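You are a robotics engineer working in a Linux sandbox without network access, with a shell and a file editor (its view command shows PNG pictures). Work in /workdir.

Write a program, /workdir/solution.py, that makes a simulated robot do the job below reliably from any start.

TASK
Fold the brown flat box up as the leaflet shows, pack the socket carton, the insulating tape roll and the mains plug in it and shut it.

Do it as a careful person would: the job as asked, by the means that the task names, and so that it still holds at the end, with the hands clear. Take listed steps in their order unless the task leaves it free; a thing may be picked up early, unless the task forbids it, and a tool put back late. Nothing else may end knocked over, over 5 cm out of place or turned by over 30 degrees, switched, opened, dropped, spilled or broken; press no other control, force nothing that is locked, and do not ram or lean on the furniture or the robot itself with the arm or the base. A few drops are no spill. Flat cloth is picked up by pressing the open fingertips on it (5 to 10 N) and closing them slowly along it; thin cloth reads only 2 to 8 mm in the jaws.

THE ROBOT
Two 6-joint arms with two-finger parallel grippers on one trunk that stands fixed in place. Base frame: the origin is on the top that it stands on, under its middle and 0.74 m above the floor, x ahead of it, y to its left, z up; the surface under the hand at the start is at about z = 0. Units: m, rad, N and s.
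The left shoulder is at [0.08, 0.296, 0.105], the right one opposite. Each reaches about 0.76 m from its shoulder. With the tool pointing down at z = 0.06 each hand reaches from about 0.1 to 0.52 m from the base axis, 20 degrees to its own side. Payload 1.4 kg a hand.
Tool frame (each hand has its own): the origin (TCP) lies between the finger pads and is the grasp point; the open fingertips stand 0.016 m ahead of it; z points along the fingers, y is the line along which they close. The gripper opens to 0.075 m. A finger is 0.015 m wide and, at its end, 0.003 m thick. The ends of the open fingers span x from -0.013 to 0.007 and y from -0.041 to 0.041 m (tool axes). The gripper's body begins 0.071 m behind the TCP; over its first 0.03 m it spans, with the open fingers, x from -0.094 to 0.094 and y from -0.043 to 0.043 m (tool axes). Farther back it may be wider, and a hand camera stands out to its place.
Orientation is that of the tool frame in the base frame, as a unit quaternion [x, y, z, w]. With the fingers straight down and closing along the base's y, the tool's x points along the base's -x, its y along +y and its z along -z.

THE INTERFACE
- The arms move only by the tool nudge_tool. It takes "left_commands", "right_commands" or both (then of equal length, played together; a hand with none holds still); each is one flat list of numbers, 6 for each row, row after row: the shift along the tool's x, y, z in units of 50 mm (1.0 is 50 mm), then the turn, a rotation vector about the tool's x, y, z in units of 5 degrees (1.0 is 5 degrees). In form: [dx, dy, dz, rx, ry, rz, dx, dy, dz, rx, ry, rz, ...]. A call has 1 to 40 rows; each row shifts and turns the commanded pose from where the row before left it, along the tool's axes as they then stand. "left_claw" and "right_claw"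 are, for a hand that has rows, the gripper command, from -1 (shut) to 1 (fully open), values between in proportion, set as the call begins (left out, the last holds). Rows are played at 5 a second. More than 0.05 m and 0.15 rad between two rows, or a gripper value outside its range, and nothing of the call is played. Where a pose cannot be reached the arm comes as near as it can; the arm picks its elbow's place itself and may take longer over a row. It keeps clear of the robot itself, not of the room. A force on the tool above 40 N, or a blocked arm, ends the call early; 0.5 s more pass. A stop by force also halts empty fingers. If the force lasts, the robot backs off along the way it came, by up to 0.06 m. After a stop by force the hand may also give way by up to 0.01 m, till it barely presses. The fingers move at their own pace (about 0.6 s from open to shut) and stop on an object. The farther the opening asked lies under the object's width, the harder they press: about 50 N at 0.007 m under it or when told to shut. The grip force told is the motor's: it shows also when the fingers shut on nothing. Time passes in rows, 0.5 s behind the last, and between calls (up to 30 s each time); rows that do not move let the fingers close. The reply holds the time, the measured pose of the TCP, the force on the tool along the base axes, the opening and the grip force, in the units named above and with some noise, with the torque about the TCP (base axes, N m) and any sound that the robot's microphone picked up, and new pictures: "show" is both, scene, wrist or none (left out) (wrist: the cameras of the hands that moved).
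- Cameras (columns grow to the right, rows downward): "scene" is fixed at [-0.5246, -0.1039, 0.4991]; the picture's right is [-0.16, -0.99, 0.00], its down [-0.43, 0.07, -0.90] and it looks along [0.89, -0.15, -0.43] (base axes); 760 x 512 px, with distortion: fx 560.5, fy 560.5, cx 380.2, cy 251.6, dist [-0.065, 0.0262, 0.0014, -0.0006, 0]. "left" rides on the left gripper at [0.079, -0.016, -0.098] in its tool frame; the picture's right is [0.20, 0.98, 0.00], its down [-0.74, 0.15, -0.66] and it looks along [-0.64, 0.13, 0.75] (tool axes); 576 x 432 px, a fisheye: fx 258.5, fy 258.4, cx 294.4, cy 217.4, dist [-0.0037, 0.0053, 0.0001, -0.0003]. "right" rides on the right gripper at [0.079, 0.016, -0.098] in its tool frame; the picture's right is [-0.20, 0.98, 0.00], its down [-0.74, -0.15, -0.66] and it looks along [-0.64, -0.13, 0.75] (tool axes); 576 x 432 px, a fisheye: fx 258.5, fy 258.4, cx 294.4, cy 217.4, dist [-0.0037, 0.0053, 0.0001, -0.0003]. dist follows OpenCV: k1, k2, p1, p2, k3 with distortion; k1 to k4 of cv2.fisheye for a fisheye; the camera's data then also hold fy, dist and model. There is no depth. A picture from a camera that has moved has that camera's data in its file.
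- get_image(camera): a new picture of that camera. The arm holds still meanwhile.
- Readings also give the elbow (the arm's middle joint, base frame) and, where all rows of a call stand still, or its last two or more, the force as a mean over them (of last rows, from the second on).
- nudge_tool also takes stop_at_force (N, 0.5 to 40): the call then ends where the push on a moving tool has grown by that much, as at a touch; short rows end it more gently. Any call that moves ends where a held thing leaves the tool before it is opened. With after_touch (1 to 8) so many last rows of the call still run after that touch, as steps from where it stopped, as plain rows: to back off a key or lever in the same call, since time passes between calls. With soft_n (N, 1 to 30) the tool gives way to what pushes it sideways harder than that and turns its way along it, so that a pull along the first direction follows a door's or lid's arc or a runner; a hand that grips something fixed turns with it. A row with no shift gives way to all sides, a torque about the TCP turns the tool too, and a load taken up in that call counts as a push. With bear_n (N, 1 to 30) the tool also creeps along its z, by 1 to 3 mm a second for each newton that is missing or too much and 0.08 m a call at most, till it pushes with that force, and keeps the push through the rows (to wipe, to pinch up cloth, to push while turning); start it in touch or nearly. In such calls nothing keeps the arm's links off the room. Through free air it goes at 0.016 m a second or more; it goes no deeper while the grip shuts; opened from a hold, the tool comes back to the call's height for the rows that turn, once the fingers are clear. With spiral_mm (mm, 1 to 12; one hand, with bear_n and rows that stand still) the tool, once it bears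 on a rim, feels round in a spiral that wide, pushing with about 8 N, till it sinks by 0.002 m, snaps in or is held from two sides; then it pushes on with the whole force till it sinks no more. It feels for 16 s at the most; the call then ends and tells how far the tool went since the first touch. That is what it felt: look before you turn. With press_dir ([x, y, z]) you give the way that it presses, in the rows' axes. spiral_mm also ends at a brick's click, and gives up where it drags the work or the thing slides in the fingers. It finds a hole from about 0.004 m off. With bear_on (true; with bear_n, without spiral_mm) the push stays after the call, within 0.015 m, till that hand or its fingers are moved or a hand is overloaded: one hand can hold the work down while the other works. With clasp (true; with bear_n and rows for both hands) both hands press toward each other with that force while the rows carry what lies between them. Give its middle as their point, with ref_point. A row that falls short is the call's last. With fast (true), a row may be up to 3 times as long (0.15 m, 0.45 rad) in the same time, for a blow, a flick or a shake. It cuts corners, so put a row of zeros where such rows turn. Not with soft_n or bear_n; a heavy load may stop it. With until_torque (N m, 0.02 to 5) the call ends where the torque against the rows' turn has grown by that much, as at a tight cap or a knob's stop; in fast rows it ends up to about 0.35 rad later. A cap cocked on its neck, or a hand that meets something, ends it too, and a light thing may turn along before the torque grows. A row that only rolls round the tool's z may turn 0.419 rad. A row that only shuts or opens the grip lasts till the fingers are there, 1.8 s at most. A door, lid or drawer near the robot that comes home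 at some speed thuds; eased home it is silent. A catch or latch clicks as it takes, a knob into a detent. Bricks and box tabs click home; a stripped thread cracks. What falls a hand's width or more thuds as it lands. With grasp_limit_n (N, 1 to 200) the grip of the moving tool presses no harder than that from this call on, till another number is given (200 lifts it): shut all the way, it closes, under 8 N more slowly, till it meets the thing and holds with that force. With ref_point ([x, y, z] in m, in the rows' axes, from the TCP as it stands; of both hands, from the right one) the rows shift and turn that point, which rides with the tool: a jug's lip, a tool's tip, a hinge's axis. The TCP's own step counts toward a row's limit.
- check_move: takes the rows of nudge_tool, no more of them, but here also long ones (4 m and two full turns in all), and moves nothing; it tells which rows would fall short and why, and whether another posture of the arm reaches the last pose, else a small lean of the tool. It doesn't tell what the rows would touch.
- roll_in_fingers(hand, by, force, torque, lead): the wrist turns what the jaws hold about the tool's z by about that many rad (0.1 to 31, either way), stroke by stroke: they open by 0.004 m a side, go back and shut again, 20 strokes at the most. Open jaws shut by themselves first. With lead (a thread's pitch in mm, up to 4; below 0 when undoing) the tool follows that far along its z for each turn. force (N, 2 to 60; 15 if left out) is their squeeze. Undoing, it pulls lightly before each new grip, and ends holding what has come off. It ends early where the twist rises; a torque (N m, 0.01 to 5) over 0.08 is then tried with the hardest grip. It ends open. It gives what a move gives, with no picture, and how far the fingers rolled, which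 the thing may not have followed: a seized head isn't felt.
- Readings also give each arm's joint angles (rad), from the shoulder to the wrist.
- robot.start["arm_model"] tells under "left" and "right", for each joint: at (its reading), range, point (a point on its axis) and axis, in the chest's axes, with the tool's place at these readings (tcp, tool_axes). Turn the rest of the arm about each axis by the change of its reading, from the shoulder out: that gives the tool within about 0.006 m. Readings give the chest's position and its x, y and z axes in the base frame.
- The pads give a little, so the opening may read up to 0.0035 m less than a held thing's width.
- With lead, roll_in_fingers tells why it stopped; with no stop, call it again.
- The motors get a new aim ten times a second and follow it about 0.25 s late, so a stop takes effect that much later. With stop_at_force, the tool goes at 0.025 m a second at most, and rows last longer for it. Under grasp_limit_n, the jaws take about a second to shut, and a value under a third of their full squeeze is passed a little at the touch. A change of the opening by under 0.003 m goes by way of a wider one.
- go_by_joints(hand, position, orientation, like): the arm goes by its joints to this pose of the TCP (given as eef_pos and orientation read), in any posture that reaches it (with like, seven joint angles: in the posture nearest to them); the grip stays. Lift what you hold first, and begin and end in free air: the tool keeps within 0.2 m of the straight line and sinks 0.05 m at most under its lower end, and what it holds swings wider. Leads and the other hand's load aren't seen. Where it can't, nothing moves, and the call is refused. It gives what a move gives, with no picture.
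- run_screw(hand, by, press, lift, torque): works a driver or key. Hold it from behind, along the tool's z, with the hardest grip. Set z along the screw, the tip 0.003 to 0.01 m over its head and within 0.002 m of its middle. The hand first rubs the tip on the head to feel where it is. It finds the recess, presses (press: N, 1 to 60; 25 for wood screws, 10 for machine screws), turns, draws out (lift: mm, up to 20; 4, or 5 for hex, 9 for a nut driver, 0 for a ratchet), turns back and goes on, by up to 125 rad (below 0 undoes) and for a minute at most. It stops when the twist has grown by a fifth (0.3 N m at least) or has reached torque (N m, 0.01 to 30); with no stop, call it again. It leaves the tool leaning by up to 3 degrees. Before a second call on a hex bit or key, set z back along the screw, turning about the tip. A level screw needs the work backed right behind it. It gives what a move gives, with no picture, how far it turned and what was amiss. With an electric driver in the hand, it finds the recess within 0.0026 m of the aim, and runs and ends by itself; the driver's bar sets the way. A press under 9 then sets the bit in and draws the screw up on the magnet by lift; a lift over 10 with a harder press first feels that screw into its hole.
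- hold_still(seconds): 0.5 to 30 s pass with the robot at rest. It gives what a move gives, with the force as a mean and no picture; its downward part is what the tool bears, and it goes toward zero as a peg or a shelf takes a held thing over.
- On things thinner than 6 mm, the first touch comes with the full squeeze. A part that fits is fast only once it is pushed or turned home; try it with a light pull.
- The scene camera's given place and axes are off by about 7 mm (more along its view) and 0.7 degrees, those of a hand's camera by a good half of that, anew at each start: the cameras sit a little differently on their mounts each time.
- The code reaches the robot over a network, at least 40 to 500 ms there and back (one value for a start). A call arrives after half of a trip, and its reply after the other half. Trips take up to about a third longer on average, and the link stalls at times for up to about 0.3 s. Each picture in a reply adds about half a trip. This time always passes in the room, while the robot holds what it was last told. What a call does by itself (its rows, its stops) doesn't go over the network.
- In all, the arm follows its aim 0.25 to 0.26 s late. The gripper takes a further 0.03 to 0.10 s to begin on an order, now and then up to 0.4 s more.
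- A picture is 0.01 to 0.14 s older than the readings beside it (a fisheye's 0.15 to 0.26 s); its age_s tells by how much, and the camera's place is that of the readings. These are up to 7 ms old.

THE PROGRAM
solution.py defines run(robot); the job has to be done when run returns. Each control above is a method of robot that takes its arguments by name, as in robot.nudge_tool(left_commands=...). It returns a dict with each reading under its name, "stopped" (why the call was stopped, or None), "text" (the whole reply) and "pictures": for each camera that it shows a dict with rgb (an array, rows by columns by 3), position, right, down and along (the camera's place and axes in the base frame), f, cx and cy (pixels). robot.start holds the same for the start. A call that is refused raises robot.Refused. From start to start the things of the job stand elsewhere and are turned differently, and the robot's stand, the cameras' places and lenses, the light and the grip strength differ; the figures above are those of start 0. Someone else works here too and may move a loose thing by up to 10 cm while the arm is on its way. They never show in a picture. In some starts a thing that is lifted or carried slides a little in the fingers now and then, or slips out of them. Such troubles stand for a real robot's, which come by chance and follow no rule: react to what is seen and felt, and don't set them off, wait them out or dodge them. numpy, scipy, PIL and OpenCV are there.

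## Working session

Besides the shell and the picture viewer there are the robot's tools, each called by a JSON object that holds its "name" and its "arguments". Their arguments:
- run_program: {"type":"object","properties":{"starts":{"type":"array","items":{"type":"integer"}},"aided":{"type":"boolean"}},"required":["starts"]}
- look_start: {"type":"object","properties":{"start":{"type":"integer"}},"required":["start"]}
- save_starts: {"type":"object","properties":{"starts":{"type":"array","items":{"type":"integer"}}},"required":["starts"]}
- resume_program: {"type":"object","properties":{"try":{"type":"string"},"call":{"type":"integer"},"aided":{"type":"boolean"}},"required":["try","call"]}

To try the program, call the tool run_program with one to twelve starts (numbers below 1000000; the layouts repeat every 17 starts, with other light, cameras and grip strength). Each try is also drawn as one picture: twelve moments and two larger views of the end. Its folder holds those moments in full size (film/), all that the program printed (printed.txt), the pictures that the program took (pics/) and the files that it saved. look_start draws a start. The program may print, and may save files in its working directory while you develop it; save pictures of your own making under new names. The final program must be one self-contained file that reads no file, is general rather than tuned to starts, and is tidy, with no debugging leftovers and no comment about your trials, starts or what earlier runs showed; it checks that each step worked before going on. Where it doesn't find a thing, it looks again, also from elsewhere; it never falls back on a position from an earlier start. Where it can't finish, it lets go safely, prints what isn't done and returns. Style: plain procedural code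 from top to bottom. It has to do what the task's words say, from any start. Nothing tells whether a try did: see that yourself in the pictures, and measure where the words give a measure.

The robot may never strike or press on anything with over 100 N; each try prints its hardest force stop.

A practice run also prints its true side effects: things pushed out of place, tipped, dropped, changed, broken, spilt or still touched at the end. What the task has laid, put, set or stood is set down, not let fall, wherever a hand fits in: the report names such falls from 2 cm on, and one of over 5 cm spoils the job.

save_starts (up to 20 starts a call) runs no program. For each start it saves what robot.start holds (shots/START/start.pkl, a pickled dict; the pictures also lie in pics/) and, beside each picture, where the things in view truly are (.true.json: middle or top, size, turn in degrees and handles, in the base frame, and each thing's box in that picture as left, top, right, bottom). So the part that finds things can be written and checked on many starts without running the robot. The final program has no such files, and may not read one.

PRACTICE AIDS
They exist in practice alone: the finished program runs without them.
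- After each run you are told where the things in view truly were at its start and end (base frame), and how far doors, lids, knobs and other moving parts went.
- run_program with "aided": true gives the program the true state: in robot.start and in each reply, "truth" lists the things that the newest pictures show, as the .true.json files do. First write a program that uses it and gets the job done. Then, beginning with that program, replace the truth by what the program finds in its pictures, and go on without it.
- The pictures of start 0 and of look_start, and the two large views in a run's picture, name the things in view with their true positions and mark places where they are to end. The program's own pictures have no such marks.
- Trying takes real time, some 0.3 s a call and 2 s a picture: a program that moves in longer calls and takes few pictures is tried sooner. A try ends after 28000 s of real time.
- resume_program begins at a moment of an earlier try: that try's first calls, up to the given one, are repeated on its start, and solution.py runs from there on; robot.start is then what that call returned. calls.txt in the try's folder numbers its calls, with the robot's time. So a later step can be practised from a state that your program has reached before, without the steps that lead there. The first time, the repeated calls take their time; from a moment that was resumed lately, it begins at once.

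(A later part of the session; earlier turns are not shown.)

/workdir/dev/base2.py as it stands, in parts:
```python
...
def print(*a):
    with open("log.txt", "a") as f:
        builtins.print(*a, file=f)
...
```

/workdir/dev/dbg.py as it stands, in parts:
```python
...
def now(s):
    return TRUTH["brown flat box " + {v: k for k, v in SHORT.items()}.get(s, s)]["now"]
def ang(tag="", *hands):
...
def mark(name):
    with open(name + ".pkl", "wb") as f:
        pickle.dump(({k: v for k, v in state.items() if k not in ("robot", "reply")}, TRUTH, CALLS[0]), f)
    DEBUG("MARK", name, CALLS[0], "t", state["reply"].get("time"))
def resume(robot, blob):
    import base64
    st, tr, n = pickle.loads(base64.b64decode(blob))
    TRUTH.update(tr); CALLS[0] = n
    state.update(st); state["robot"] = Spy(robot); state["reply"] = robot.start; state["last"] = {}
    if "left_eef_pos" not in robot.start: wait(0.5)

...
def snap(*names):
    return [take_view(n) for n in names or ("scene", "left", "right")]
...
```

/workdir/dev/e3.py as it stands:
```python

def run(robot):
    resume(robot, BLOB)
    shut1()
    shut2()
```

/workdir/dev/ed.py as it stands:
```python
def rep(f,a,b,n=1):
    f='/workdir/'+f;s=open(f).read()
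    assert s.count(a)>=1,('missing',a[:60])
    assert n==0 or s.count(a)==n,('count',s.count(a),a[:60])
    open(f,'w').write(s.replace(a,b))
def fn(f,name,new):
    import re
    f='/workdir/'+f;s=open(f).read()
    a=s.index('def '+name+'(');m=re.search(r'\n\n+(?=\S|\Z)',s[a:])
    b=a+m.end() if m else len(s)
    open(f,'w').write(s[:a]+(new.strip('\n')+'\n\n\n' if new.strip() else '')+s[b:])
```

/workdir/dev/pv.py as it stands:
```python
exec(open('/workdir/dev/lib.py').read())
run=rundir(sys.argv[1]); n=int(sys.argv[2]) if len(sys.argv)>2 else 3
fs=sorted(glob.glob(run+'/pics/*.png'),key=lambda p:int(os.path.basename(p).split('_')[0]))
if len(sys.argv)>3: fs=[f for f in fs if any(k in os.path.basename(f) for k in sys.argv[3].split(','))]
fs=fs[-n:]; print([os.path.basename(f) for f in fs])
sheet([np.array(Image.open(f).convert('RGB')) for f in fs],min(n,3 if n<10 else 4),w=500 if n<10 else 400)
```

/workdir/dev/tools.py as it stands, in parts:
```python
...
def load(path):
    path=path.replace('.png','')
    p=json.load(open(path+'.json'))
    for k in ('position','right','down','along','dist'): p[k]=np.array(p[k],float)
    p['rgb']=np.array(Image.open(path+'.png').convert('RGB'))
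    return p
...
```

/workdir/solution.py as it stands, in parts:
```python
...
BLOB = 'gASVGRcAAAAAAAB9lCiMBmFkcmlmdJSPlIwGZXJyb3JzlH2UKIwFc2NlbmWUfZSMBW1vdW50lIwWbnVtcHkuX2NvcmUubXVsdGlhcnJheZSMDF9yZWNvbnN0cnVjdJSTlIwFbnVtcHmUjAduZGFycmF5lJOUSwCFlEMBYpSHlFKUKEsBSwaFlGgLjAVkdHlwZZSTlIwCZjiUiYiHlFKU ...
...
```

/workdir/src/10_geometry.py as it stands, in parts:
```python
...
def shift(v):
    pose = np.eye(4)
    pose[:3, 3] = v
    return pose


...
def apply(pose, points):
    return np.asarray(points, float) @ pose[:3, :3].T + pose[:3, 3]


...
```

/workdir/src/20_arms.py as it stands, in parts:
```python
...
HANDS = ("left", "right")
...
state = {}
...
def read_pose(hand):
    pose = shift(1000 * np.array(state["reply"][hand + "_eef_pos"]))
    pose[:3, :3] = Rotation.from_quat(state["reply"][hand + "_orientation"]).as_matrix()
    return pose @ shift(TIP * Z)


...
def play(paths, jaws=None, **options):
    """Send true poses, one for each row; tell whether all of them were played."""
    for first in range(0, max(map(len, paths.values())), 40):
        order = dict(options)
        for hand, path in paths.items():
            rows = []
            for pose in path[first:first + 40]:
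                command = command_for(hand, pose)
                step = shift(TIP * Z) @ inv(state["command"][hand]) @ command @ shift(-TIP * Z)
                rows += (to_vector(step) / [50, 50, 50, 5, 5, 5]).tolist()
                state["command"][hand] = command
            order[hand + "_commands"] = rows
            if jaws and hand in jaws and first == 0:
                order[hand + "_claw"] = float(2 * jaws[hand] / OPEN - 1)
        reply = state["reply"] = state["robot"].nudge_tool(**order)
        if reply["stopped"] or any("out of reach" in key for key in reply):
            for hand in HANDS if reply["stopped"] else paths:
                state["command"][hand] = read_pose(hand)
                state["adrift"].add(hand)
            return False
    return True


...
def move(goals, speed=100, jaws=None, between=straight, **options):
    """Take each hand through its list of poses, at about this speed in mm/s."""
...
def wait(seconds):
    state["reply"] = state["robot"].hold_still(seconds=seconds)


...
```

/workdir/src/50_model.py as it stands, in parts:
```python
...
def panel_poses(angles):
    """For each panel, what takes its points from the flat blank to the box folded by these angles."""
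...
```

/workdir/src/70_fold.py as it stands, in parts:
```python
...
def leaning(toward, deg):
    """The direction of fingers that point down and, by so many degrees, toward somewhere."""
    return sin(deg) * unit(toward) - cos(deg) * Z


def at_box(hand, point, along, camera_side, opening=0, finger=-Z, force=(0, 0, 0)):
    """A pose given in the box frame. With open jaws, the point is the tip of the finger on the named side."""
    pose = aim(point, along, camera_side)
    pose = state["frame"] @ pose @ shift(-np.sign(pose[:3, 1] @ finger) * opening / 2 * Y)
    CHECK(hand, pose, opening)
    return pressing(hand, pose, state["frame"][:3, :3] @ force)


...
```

{"name": "resume_program", "arguments": {"try": "042_start2", "call": 265, "aided": true}}

```text
start 2: the program ran to its end; ended at 637 s after 47 calls; force stops 0; side effects: spares box flap is still touched; picture: runs/045_start2/film.png
truly, at the start (base frame, m): brown flat box middle [0.275, -0.038, 0.002], turned 93.0 degrees; socket carton middle [0.197, -0.431, 0.013], turned -90.0 degrees; brown flat box inside top [0.273, -0.038, 0.003], turned 93.0 degrees; insulating tape roll middle [0.09, 0.14, 0.009], turned -172.0 degrees; mains plug middle [0.232, 0.222, 0.01], turned 81.0 degrees; brown flat box left front ear middle [0.367, -0.147, 0.002], turned to -0.0 degrees (shut 90.0, open 0.0); brown flat box left side middle [0.28, -0.152, 0.002], turned to 0.0 degrees (shut 90.0, open 0.0); brown flat box right front ear middle [0.356, 0.081, 0.002], turned to -0.0 degrees (shut 90.0, open 0.0); brown flat box left back ear middle [0.197, -0.155, 0.002], turned to 0.0 degrees (shut 90.0, open 0.0); brown flat box right side middle [0.269, 0.076, 0.002], turned to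 0.0 degrees (shut 90.0, open 0.0); brown flat box wall top middle [0.385, -0.032, 0.002], turned to -0.0 degrees (shut 90.0, open 0.0); brown flat box inner wall middle [0.41, -0.031, 0.002], turned to -0.0 degrees (shut 90.0, open 0.0); brown flat box front wall middle [0.359, -0.033, 0.002], turned to -0.0 degrees (shut 90.0, open 0.0); brown flat box right back ear middle [0.186, 0.072, 0.002], turned to 0.0 degrees (shut 90.0, open 0.0); brown flat box left lid wing middle [0.114, -0.149, 0.002], turned to 0.0 degrees (shut 90.0, open 0.0); brown flat box back wall middle [0.191, -0.042, 0.002], turned to -0.0 degrees (shut 90.0, open 0.0)
truly, at the end (base frame, m): brown flat box middle [0.324, -0.11, 0.002], turned 23.0 degrees; insulating tape roll middle [0.098, 0.199, 0.009], turned -125.0 degrees; mains plug middle [0.268, 0.225, 0.01], turned 90.0 degrees; brown flat box lid flap middle [0.346, -0.16, 0.067], turned to 63.7 degrees (shut 90.0, open 0.0); brown flat box wall top middle [0.347, -0.163, 0.047], turned to 83.0 degrees (shut 90.0, open 0.0); brown flat box front wall middle [0.348, -0.166, 0.024], turned to 89.4 degrees (shut 90.0, open 0.0); brown flat box inner wall middle [0.345, -0.16, 0.025], turned to 96.1 degrees (shut 90.0, open 0.0); brown flat box lid middle [0.32, -0.099, 0.063], turned to 77.5 degrees (shut 90.0, open 0.0); brown flat box left front ear middle [0.289, -0.188, 0.025], turned to 89.6 degrees (shut 90.0, open 0.0); brown flat box back wall middle [0.299, -0.051, 0.024], turned to 85.4 degrees (shut 90.0, open 0.0); brown flat box left lid wing middle [0.242, -0.141, 0.048], turned to 87.3 degrees (shut 90.0, open 0.0); brown flat box left back ear middle [0.24, -0.082, 0.024], turned to 89.2 degrees (shut 90.0, open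 0.0); brown flat box right side middle [0.408, -0.073, 0.024], turned to 88.8 degrees (shut 90.0, open 0.0); brown flat box left side middle [0.239, -0.146, 0.024], turned to 88.8 degrees (shut 90.0, open 0.0)
truly, parts that move: brown flat box left front ear turns from 90 (shut) to 0 (open) degrees: -0 at the start, -0 to 89.6 on the way, 89.6 at the end; brown flat box left side turns from 90 (shut) to 0 (open) degrees: 0 at the start, 0 to 88.9 on the way, 88.8 at the end; brown flat box right front ear turns from 90 (shut) to 0 (open) degrees: -0 at the start, -0 to 90.2 on the way, 89.6 at the end; brown flat box left back ear turns from 90 (shut) to 0 (open) degrees: 0 at the start, 0 to 90.5 on the way, 89.2 at the end; brown flat box right side turns from 90 (shut) to 0 (open) degrees: 0 at the start, 0 to 88.9 on the way, 88.8 at the end; brown flat box wall top turns from 90 (shut) to 0 (open) degrees: -0 at the start, -0 to 83.9 on the way, 83 at the end; brown flat box inner wall turns from 90 (shut) to 0 (open) degrees: -0 at the start, -0 to 96.7 on the way, 96.1 at the end; brown flat box front wall turns from 90 (shut) to 0 (open) degrees: -0 at the start, -0 to 90.6 on the way, 89.4 at the end
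```

```bash
cd /workdir && ./lg; python3 dev/pv.py 045 6 left,right
```

```text
== 045_start2
267 shoved r[-18 -58 13.5] F[1 -0 6] o8.6 | Ls=89 Rs=89 Lf=90? Rf=90 Lb=88 Rb=88 fw=90 wt=84 iw=97 bw=14 Lw=86? Rw=86 fl=72 ([0.313, -0.088, 0.002], 24.0, 0)
273 hold r[-38 -58 46.2] F[0 0 16] o0.1 |  ([0.314, -0.088, 0.002], 24.0, 0)
275 under l[24 208 7.7] F[-5 2 0] o0.1 |  ([0.313, -0.088, 0.002], 24.0, 0)
276 (30, 0) l[23 186 72.3] F[6 -1 -1] o0.1 r[-38 -58 46.2] F[6 -2 18] o0.1 | bw=31 
277 (60, 3) l[24 126 114.4] F[-1 4 -2] o0.1 r[-38 -57 46.4] F[4 -2 16] o0.1 | bw=57 lid=4 ([0.313, -0.088, 0.003], 24.0, 1)
278 (70, 3) l[24 122 86.6] F[2 2 4] o75.0 r[-38 -57 46.4] F[2 -4 16] o0.1 | bw=68 lid=6 ([0.313, -0.088, 0.002], 24.0, 1)
279 (88, 10) l[23 77 81.5] F[-2 8 1] o75.1 r[-38 -55 46.6] F[3 -4 16] o0.1 | Lb=90 bw=90 ([0.313, -0.088, 0.002], 24.0, 0)
280 (90, 25) l[23 59 76.8] F[1 1 -1] o75.1 r[-39 -55 46.4] F[-3 -3 16] o0.1 | Rb=90 lid=23 
281 (90, 40) l[23 46 69.0] F[-1 5 1] o75.1 r[-38 -56 46.1] F[3 0 16] o0.1 | lid=37 
282 (90, 56) l[23 38 60.0] F[-1 5 2] o75.1 r[-38 -57 46.0] F[1 -1 17] o0.1 | lid=49 
283 alone l[23 38 60.0] F[-1 4 4] o75.1 |  
287 ready l[23 38 59.8] F[-1 4 3] o75.1 |  
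MARK shut1 287 t 573.6
288 -90 20 2 l[26 33 49.6] F[-1 3 2] o75.1 r[-12 -89 57.1] F[0 -0 1] o0.1 | lid=60 ([0.315, -0.091, 0.002], 23.0, 0)
289 -90 20 3 l[26 33 49.9] F[-0 -2 2] o75.1 r[-11 -89 55.2] F[-3 0 -1] o0.1 |  
290 -75 19 3 l[26 35 50.0] F[1 -1 2] o75.1 r[-9 -76 55.1] F[-3 -1 -0] o0.1 |  
291 -65 19 3 l[25 37 50.7] F[2 -1 2] o75.1 r[-9 -70 53.6] F[-0 0 0] o0.1 | fl=80 
292 -56 18 8 l[25 36 50.9] F[1 0 3] o75.1 r[-9 -62 52.1] F[-3 -1 -1] o0.1 | lid=58 fl=85 
293 -47 19 11 l[25 37 52.5] F[0 2 2] o75.1 r[-9 -50 53.0] F[4 -3 0] o0.1 | lid=55 fl=96 
294 -47 19 13 l[25 37 52.3] F[1 2 3] o75.1 r[-10 -50 53.0] F[1 -3 -0] o0.1 |  
295 -47 20 15 l[25 37 52.5] F[2 2 7] o75.1 r[-10 -48 52.9] F[-7 -4 -5] o0.1 | fl=98 
MARK shut2 298 t 581.0
299 in 33 16 l[25 23 59.1] F[-4 11 7] o75.1 r[-10 -48 52.8] F[-1 -3 -3] o0.1 | lid=52 fl=129 ([0.324, -0.11, 0.002], 23.0, 0)
300 in 46 20 l[25 21 56.8] F[2 3 11] o75.1 r[-10 -50 51.4] F[-3 -2 -5] o0.1 | fl=127 
301 in 58 23 l[25 20 55.0] F[1 3 12] o75.1 r[-10 -50 52.3] F[-3 -3 -6] o0.1 |  
305 off l[29 25 39.4] F[-1 2 5] o75.1 | lid=71 fl=74 ([0.324, -0.108, 0.002], 23.0, 0)
306 down l[28 29 37.3] F[-1 10 10] o75.1 | lid=84 Lw=87 fl=39 
308 rel l[24 38 83.1] F[2 -3 -1] o75.1 | bw=85 lid=78 fl=64 ([0.324, -0.11, 0.002], 23.0, 0)
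312 seen |  
['352_left.png', '353_right.png', '358_left.png', '359_right.png', '367_left.png', '368_right.png']
```

View /workdir/v/a.png

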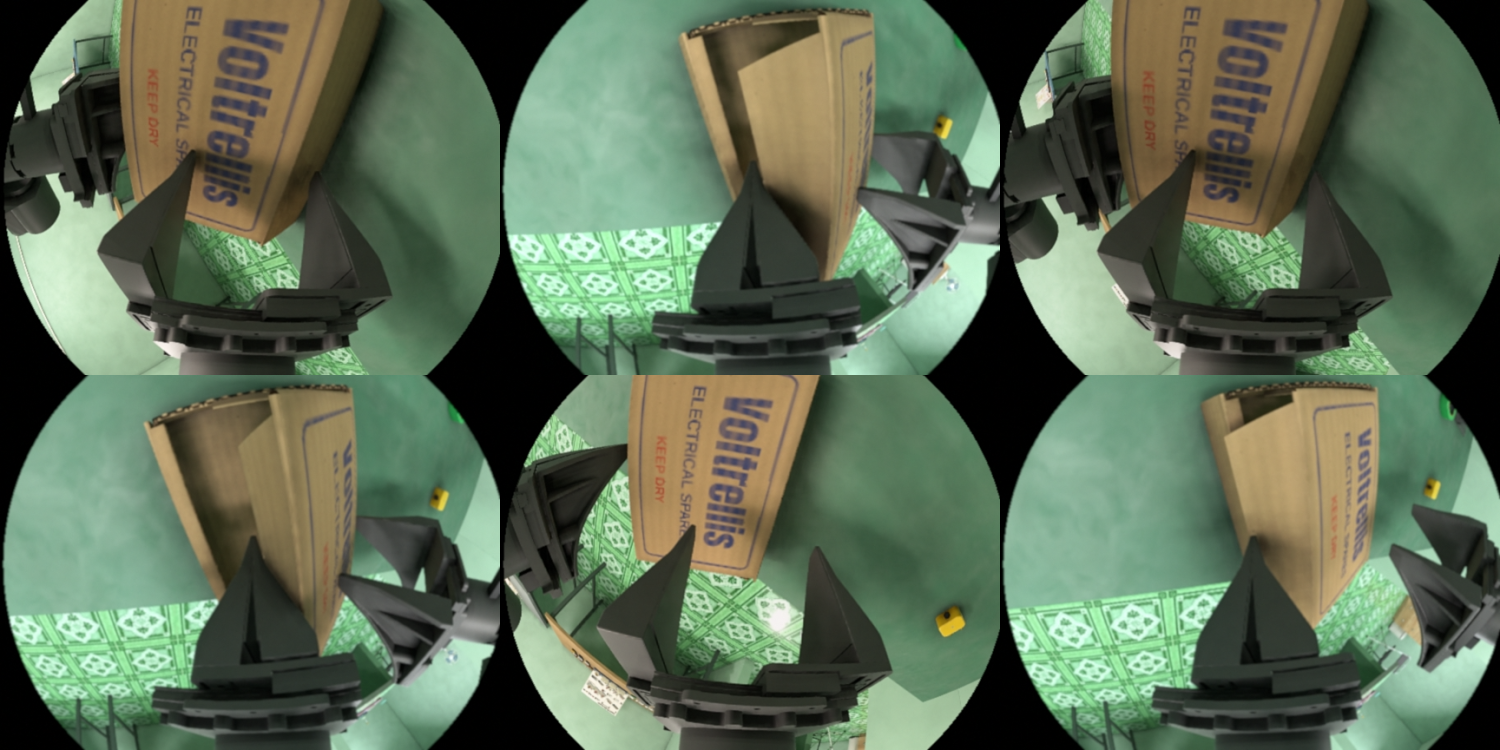

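```bash
cd /workdir/dev && python3 - <<'E'
from ed import *
fn('dev/steps.py','shut2','''
def corner(lid, push=0, block=0):
    lean = np.interp(lid, [50, 56, 68, 90], [53, 47, 36.5, 17])
    return at_box("left", [25, 66, 26], leaning(-Y, lean), -X, 75, Y, push * leaning(-Y, 90 - lid) - block * Y)

def tuck(lid, flap, lift=-2, push=0, r=25):
    P = panel_poses({"back wall": 89, "lid": lid, "flap": flap})["flap"]
    return at_box("right", apply(P, [15, 220 + r, lift]), leaning(Y, 55), -X, force=push * P[:3, 2])

def shut2():
    hand, holder = "left", "right"
    move({hand: [corner(66, 6)], holder: [tuck(65, 90, -50)]}, 60); ang("66", hand)
    a = now("lid")
    for lid, fl, f in ((a, 72, 0), (a, 88, 3), (a + 1, 104, 6), (72, 106, 6), (78, 104, 6)):
        move({hand: [corner(lid + 66 - a, 6, f * 0.7)], holder: [tuck(lid, fl, -2, f)]}, 40); ang(str((lid, fl)), hand, holder)
    snap(); mark("shut2")
    move({holder: [tuck(77, 100), tuck(77, 90, -40)], hand: [corner(80, 7)]}); ang("off", hand)
    move({hand: [corner(92, 12)]}, 40); ang("down", hand)
    wait(25)
    move({hand: [corner(90), shift(state["frame"][:3, :3] @ [0, 30, 70]) @ corner(90)]}, 40); ang("rel", hand)
    wait(20); snap(); ang("seen")
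''')
open('e3.py','w').write('''
def run(robot):
    resume(robot, BLOB)
    shut2()
''')
E
cd .. && ./mk dev/e3.py runs/045_start2/shut1.pkl && echo ok
```

```text
ok
```

{"name": "resume_program", "arguments": {"try": "045_start2", "call": 287, "aided": true}}

```text
start 2: the program ran to its end; ended at 635 s after 17 calls; force stops 0; side effects: spares box lid is still touched; picture: runs/046_start2/film.png
truly, at the start (base frame, m): brown flat box middle [0.275, -0.038, 0.002], turned 93.0 degrees; socket carton middle [0.197, -0.431, 0.013], turned -90.0 degrees; brown flat box inside top [0.273, -0.038, 0.003], turned 93.0 degrees; insulating tape roll middle [0.09, 0.14, 0.009], turned -172.0 degrees; mains plug middle [0.232, 0.222, 0.01], turned 81.0 degrees; brown flat box left front ear middle [0.367, -0.147, 0.002], turned to -0.0 degrees (shut 90.0, open 0.0); brown flat box left side middle [0.28, -0.152, 0.002], turned to 0.0 degrees (shut 90.0, open 0.0); brown flat box right front ear middle [0.356, 0.081, 0.002], turned to -0.0 degrees (shut 90.0, open 0.0); brown flat box left back ear middle [0.197, -0.155, 0.002], turned to 0.0 degrees (shut 90.0, open 0.0); brown flat box right side middle [0.269, 0.076, 0.002], turned to 0.0 degrees (shut 90.0, open 0.0); brown flat box wall top middle [0.385, -0.032, 0.002], turned to -0.0 degrees (shut 90.0, open 0.0); brown flat box inner wall middle [0.41, -0.031, 0.002], turned to -0.0 degrees (shut 90.0, open 0.0); brown flat box front wall middle [0.359, -0.033, 0.002], turned to -0.0 degrees (shut 90.0, open 0.0); brown flat box right back ear middle [0.186, 0.072, 0.002], turned to 0.0 degrees (shut 90.0, open 0.0); brown flat box left lid wing middle [0.114, -0.149, 0.002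], turned to 0.0 degrees (shut 90.0, open 0.0); brown flat box back wall middle [0.191, -0.042, 0.002], turned to -0.0 degrees (shut 90.0, open 0.0)
truly, at the end (base frame, m): brown flat box middle [0.322, -0.124, 0.002], turned 19.0 degrees; brown flat box inside top [0.322, -0.123, 0.003], turned 19.0 degrees; insulating tape roll middle [0.098, 0.199, 0.009], turned -125.0 degrees; mains plug middle [0.268, 0.225, 0.01], turned 90.0 degrees; brown flat box wall top middle [0.341, -0.18, 0.047], turned to 83.0 degrees (shut 90.0, open 0.0); brown flat box lid middle [0.301, -0.062, 0.092], turned to 54.7 degrees (shut 90.0, open 0.0); brown flat box front wall middle [0.342, -0.183, 0.024], turned to 89.4 degrees (shut 90.0, open 0.0); brown flat box inner wall middle [0.34, -0.176, 0.025], turned to 96.0 degrees (shut 90.0, open 0.0); brown flat box right lid wing middle [0.39, -0.049, 0.088], turned to 87.4 degrees (shut 90.0, open 0.0); brown flat box back wall middle [0.299, -0.054, 0.02], turned to 56.4 degrees (shut 90.0, open 0.0); brown flat box lid flap middle [0.312, -0.094, 0.156], turned to 28.7 degrees (shut 90.0, open 0.0); brown flat box right side middle [0.41, -0.095, 0.024], turned to 88.9 degrees (shut 90.0, open 0.0); brown flat box right back ear middle [0.366, -0.047, 0.024], turned to 88.0 degrees (shut 90.0, open 0.0); brown flat box left lid wing middle [0.223, -0.105, 0.088], turned to 87.4 degrees (shut 90.0, open 0.0); brown flat box left back ear middle [0.24, -0.089, 0.024], turned to 87.7 degrees (shut 90.0, open 0.0); brown flat box left side middle [0.235, -0.154, 0.024], turned to 88.9 degrees (shut 90.0, open 0.0)
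truly, parts that move: brown flat box left front ear turns from 90 (shut) to 0 (open) degrees: -0 at the start, -0 to 89.6 on the way, 89.6 at the end; brown flat box left side turns from 90 (shut) to 0 (open) degrees: 0 at the start, 0 to 88.9 on the way, 88.9 at the end; brown flat box right front ear turns from 90 (shut) to 0 (open) degrees: -0 at the start, -0 to 90.2 on the way, 89.6 at the end; brown flat box left back ear turns from 90 (shut) to 0 (open) degrees: 0 at the start, 0 to 90.2 on the way, 87.7 at the end; brown flat box right side turns from 90 (shut) to 0 (open) degrees: 0 at the start, 0 to 88.9 on the way, 88.9 at the end; brown flat box wall top turns from 90 (shut) to 0 (open) degrees: -0 at the start, -0 to 83.9 on the way, 83 at the end; brown flat box inner wall turns from 90 (shut) to 0 (open) degrees: -0 at the start, -0 to 96.7 on the way, 96 at the end; brown flat box front wall turns from 90 (shut) to 0 (open) degrees: -0 at the start, -0 to 90.6 on the way, 89.4 at the end
```

```bash
cd /workdir && ./lg
```

```text
== 046_start2
   ? right [ 15. -97.  96.] unreachable [ 0.03  0.72  1.25  1.68  0.71 -0.62]
   ! 288 [('right hand out of reach, approached as far as the arm can', 'row 8 (row 8: joint 4 at its end (1 is at the shoulder); short by 0.005 m and 0.105 rad)')]
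288 66 l[24 33 47.9] F[-1 3 2] o75.1 | Ls=89? Rs=89 Lf=90? Rf=90 Lb=90 Rb=90 fw=89 wt=83 iw=96 bw=90 lid=66 Lw=86? Rw=87 fl=72 ([0.314, -0.089, 0.002], 24.0, 0)
289 (66.3, 72) l[27 39 36.2] F[-1 2 2] o75.1 r[16 -61 78.6] F[-3 1 1] o0.1 | lid=77 fl=68 ([0.314, -0.088, 0.002], 24.0, 0)
290 (66.3, 88) l[28 38 35.8] F[0 1 2] o75.1 r[15 -51 72.2] F[0 -2 1] o0.1 | fl=66 
291 (67.3, 104) l[26 38 35.9] F[-1 3 1] o75.1 r[15 -35 72.6] F[4 -3 0] o0.1 |  ([0.314, -0.088, 0.002], 23.0, 0)
292 (72, 106) l[26 35 35.0] F[-1 4 3] o75.1 r[17 -34 67.3] F[4 -4 1] o0.1 | lid=81 fl=57 ([0.316, -0.091, 0.002], 23.0, 0)
293 (78, 104) l[27 32 35.6] F[-3 10 3] o75.1 r[17 -35 59.4] F[-7 5 1] o0.1 | lid=83 fl=48 ([0.318, -0.095, 0.002], 23.0, 0)
MARK shut2 296 t 581.2
   ? right [ 15. -94.  60.] unreachable [ 0.03  0.74  1.35  1.54  0.71 -0.62]
297 off l[27 32 34.1] F[-1 3 6] o75.1 | lid=85 fl=37 
298 down l[27 34 35.7] F[-1 7 14] o75.1 | lid=86 fl=21 
300 rel l[23 67 87.5] F[-3 3 -4] o75.1 | Lb=88 bw=57 lid=55 Lw=87 fl=29 
304 seen | Rb=88 ([0.322, -0.124, 0.002], 19.0, 0)
```

```bash
cd /workdir/dev && python3 - <<'E'
from ed import *
rep('src/20_arms.py','''        if reply["stopped"] or any("out of reach" in key for key in reply):
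            for hand in HANDS if reply["stopped"] else paths:
                state["command"][hand] = read_pose(hand)
                state["adrift"].add(hand)
            return False
''','''        halted = [hand for hand in HANDS if reply["stopped"] or any(hand + " hand out of" in key for key in reply)]
        for hand in halted:
            state["command"][hand] = read_pose(hand)
            state["adrift"].add(hand)
        if halted:
            return False
''')
rep('dev/steps.py','[15, 220 + r, lift]), leaning(Y, 55), -X','[15, 220 + r, lift]), leaning(Y, 55) + 0.45 * X, -X')
E
cd .. && ./mk dev/e3.py runs/045_start2/shut1.pkl && echo ok
```

```text
ok
```

{"name": "resume_program", "arguments": {"try": "045_start2", "call": 287, "aided": true}}

```text
start 2: the program ran to its end; ended at 635 s after 17 calls; force stops 0; side effects: none; picture: runs/047_start2/film.png
truly, at the start (base frame, m): brown flat box middle [0.275, -0.038, 0.002], turned 93.0 degrees; socket carton middle [0.197, -0.431, 0.013], turned -90.0 degrees; brown flat box inside top [0.273, -0.038, 0.003], turned 93.0 degrees; insulating tape roll middle [0.09, 0.14, 0.009], turned -172.0 degrees; mains plug middle [0.232, 0.222, 0.01], turned 81.0 degrees; brown flat box left front ear middle [0.367, -0.147, 0.002], turned to -0.0 degrees (shut 90.0, open 0.0); brown flat box left side middle [0.28, -0.152, 0.002], turned to 0.0 degrees (shut 90.0, open 0.0); brown flat box right front ear middle [0.356, 0.081, 0.002], turned to -0.0 degrees (shut 90.0, open 0.0); brown flat box left back ear middle [0.197, -0.155, 0.002], turned to 0.0 degrees (shut 90.0, open 0.0); brown flat box right side middle [0.269, 0.076, 0.002], turned to 0.0 degrees (shut 90.0, open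 0.0); brown flat box wall top middle [0.385, -0.032, 0.002], turned to -0.0 degrees (shut 90.0, open 0.0); brown flat box inner wall middle [0.41, -0.031, 0.002], turned to -0.0 degrees (shut 90.0, open 0.0); brown flat box front wall middle [0.359, -0.033, 0.002], turned to -0.0 degrees (shut 90.0, open 0.0); brown flat box right back ear middle [0.186, 0.072, 0.002], turned to 0.0 degrees (shut 90.0, open 0.0); brown flat box left lid wing middle [0.114, -0.149, 0.002], turned to 0.0 degrees (shut 90.0, open 0.0); brown flat box back wall middle [0.191, -0.042, 0.002], turned to -0.0 degrees (shut 90.0, open 0.0)
truly, at the end (base frame, m): brown flat box middle [0.313, -0.085, 0.002], turned 21.0 degrees; socket carton middle [0.197, -0.431, 0.013], turned -90.0 degrees; brown flat box inside top [0.313, -0.084, 0.003], turned 21.0 degrees; insulating tape roll middle [0.098, 0.199, 0.009], turned -125.0 degrees; mains plug middle [0.268, 0.225, 0.01], turned 90.0 degrees; brown flat box wall top middle [0.334, -0.14, 0.047], turned to 83.0 degrees (shut 90.0, open 0.0); brown flat box front wall middle [0.335, -0.143, 0.024], turned to 89.4 degrees (shut 90.0, open 0.0); brown flat box inner wall middle [0.333, -0.136, 0.025], turned to 96.0 degrees (shut 90.0, open 0.0); brown flat box lid flap middle [0.331, -0.132, 0.026], turned to 85.8 degrees (shut 90.0, open 0.0); brown flat box lid middle [0.311, -0.079, 0.046], turned to 93.8 degrees (shut 90.0, open 0.0); brown flat box back wall middle [0.291, -0.027, 0.024], turned to 87.2 degrees (shut 90.0, open 0.0); brown flat box left front ear middle [0.275, -0.163, 0.024], turned to 89.6 degrees (shut 90.0, open 0.0); brown flat box left back ear middle [0.23, -0.055, 0.024], turned to 89.4 degrees (shut 90.0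, open 0.0); brown flat box right side middle [0.399, -0.052, 0.024], turned to 89.8 degrees (shut 90.0, open 0.0); brown flat box left lid wing middle [0.23, -0.113, 0.029], turned to 87.6 degrees (shut 90.0, open 0.0); brown flat box left side middle [0.228, -0.118, 0.024], turned to 89.8 degrees (shut 90.0, open 0.0)
truly, parts that move: brown flat box left front ear turns from 90 (shut) to 0 (open) degrees: -0 at the start, -0 to 89.6 on the way, 89.6 at the end; brown flat box left side turns from 90 (shut) to 0 (open) degrees: 0 at the start, 0 to 89.8 on the way, 89.8 at the end; brown flat box right front ear turns from 90 (shut) to 0 (open) degrees: -0 at the start, -0 to -0 on the way, -0 at the end; brown flat box left back ear turns from 90 (shut) to 0 (open) degrees: 0 at the start, 0 to 94.1 on the way, 89.4 at the end; brown flat box right side turns from 90 (shut) to 0 (open) degrees: 0 at the start, 0 to 89.8 on the way, 89.8 at the end; brown flat box wall top turns from 90 (shut) to 0 (open) degrees: -0 at the start, -0 to 83 on the way, 83 at the end; brown flat box inner wall turns from 90 (shut) to 0 (open) degrees: -0 at the start, -0 to 96 on the way, 96 at the end; brown flat box front wall turns from 90 (shut) to 0 (open) degrees: -0 at the start, -0 to 89.4 on the way, 89.4 at the end
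```

```bash
cd /workdir && ./lg
```

```text
== 047_start2
288 66 l[27 34 47.4] F[1 -2 4] o75.1 | Ls=89 Rs=89 Lf=90 Rf=90? Lb=90 Rb=90? fw=89 wt=83 iw=96 bw=91 lid=67 Lw=87 Rw=87 fl=72 ([0.314, -0.089, 0.002], 23.0, 0)
289 (66.7, 72) l[26 34 47.0] F[-1 2 2] o75.1 r[16 -60 76.9] F[1 -1 -0] o0.0 |  
290 (66.7, 88) l[25 35 46.2] F[1 1 2] o75.1 r[15 -55 71.0] F[-3 1 0] o0.0 | lid=70 fl=83 ([0.314, -0.088, 0.002], 23.0, 0)
291 (67.7, 104) l[24 36 45.4] F[-4 10 2] o75.0 r[15 -47 67.3] F[0 -5 0] o0.0 | bw=88 lid=72 fl=104 ([0.313, -0.087, 0.002], 23.0, 0)
292 (72, 106) l[24 35 44.4] F[2 2 2] o75.0 r[14 -46 60.3] F[-1 -3 -0] o0.0 | lid=75 fl=110 
293 (78, 104) l[24 34 40.0] F[-3 9 1] o75.1 r[15 -46 49.4] F[-1 -3 3] o0.0 | lid=83 fl=105 ([0.312, -0.084, 0.002], 21.0, 0)
MARK shut2 296 t 581.7
297 off l[25 34 33.6] F[0 2 2] o75.1 | lid=91 fl=88 ([0.313, -0.085, 0.002], 21.0, 0)
298 down l[25 34 30.8] F[1 4 10] o75.1 | Lb=94 bw=91 
300 rel l[24 60 102.9] F[1 -4 0] o75.1 | Lb=89 bw=87 lid=94 fl=86 
304 seen |  
```

```bash
cd /workdir && python3 - <<'E'
import json
for s in range(17):
    T={}
    for k in (s,s+17):
      for c in ['scene','left','right']:
        for t in json.load(open(f'/workdir/shots/{k}/pics/000_{c}.true.json'))['things']: T.setdefault(t['name'],t)
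    f=lambda n:("%4d %4d %4d"%(T[n]['centre'][0]*1000,T[n]['centre'][1]*1000,T[n]['yaw']) if n in T else "      -       ")
    print("%2d"%s," | ".join(f(n) for n in ("brown flat box","socket carton","insulating tape roll","mains plug")))
E
```

```text
 0  294 -321 -137 |   55 -102  111 |  526 -588   90 |  586 -346  153
 1  314 -151  103 |  248 -394   76 |  269   59  -28 |  172   90  -50
 2  275  -38   93 |  197 -431  -90 |   90  140 -172 |  232  222   81
 3  225  318  107 |  234   68  -99 |  105  489   98 |  -12  482  174
 4  195  -51  129 |  341 -213  111 |  355  204  146 |  140  195 -164
 5  339 -148   90 |  392 -334 -153 |  279   65  115 |  196   65  -56
 6  250  -32  114 |  262 -412 -134 |  304  182 -113 |  171  202  178
 7  168  -98   78 |  299 -312  133 |  193   96  -62 |  187  220  124
 8  198 -221   85 |       -        |  130  139   46 |  203  -16 -123
 9  188  106  110 |  336 -192  -35 |  214  384   -9 |  295  343  151
10  280 -146   73 |  315 -390  136 |  329  203 -172 |  335  109   15
11  273  204   95 |  267 -154  -86 |  148  473 -174 |  256  397  -21
12  181  -52   85 |  279 -362  116 |  275  140  -44 |  126  223  163
13  319 -140   98 |  152 -427 -103 |  301  176    9 |  132   37  124
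14  207  -60  110 |  289 -295  -96 |  224  177  -60 |   88  125   -6
15  337 -258   77 |  132 -431  152 |  397  -28  105 |  136   79  -38
16  221  243   66 |  254   11 -166 |  204  557  116 |   46  576  100
```

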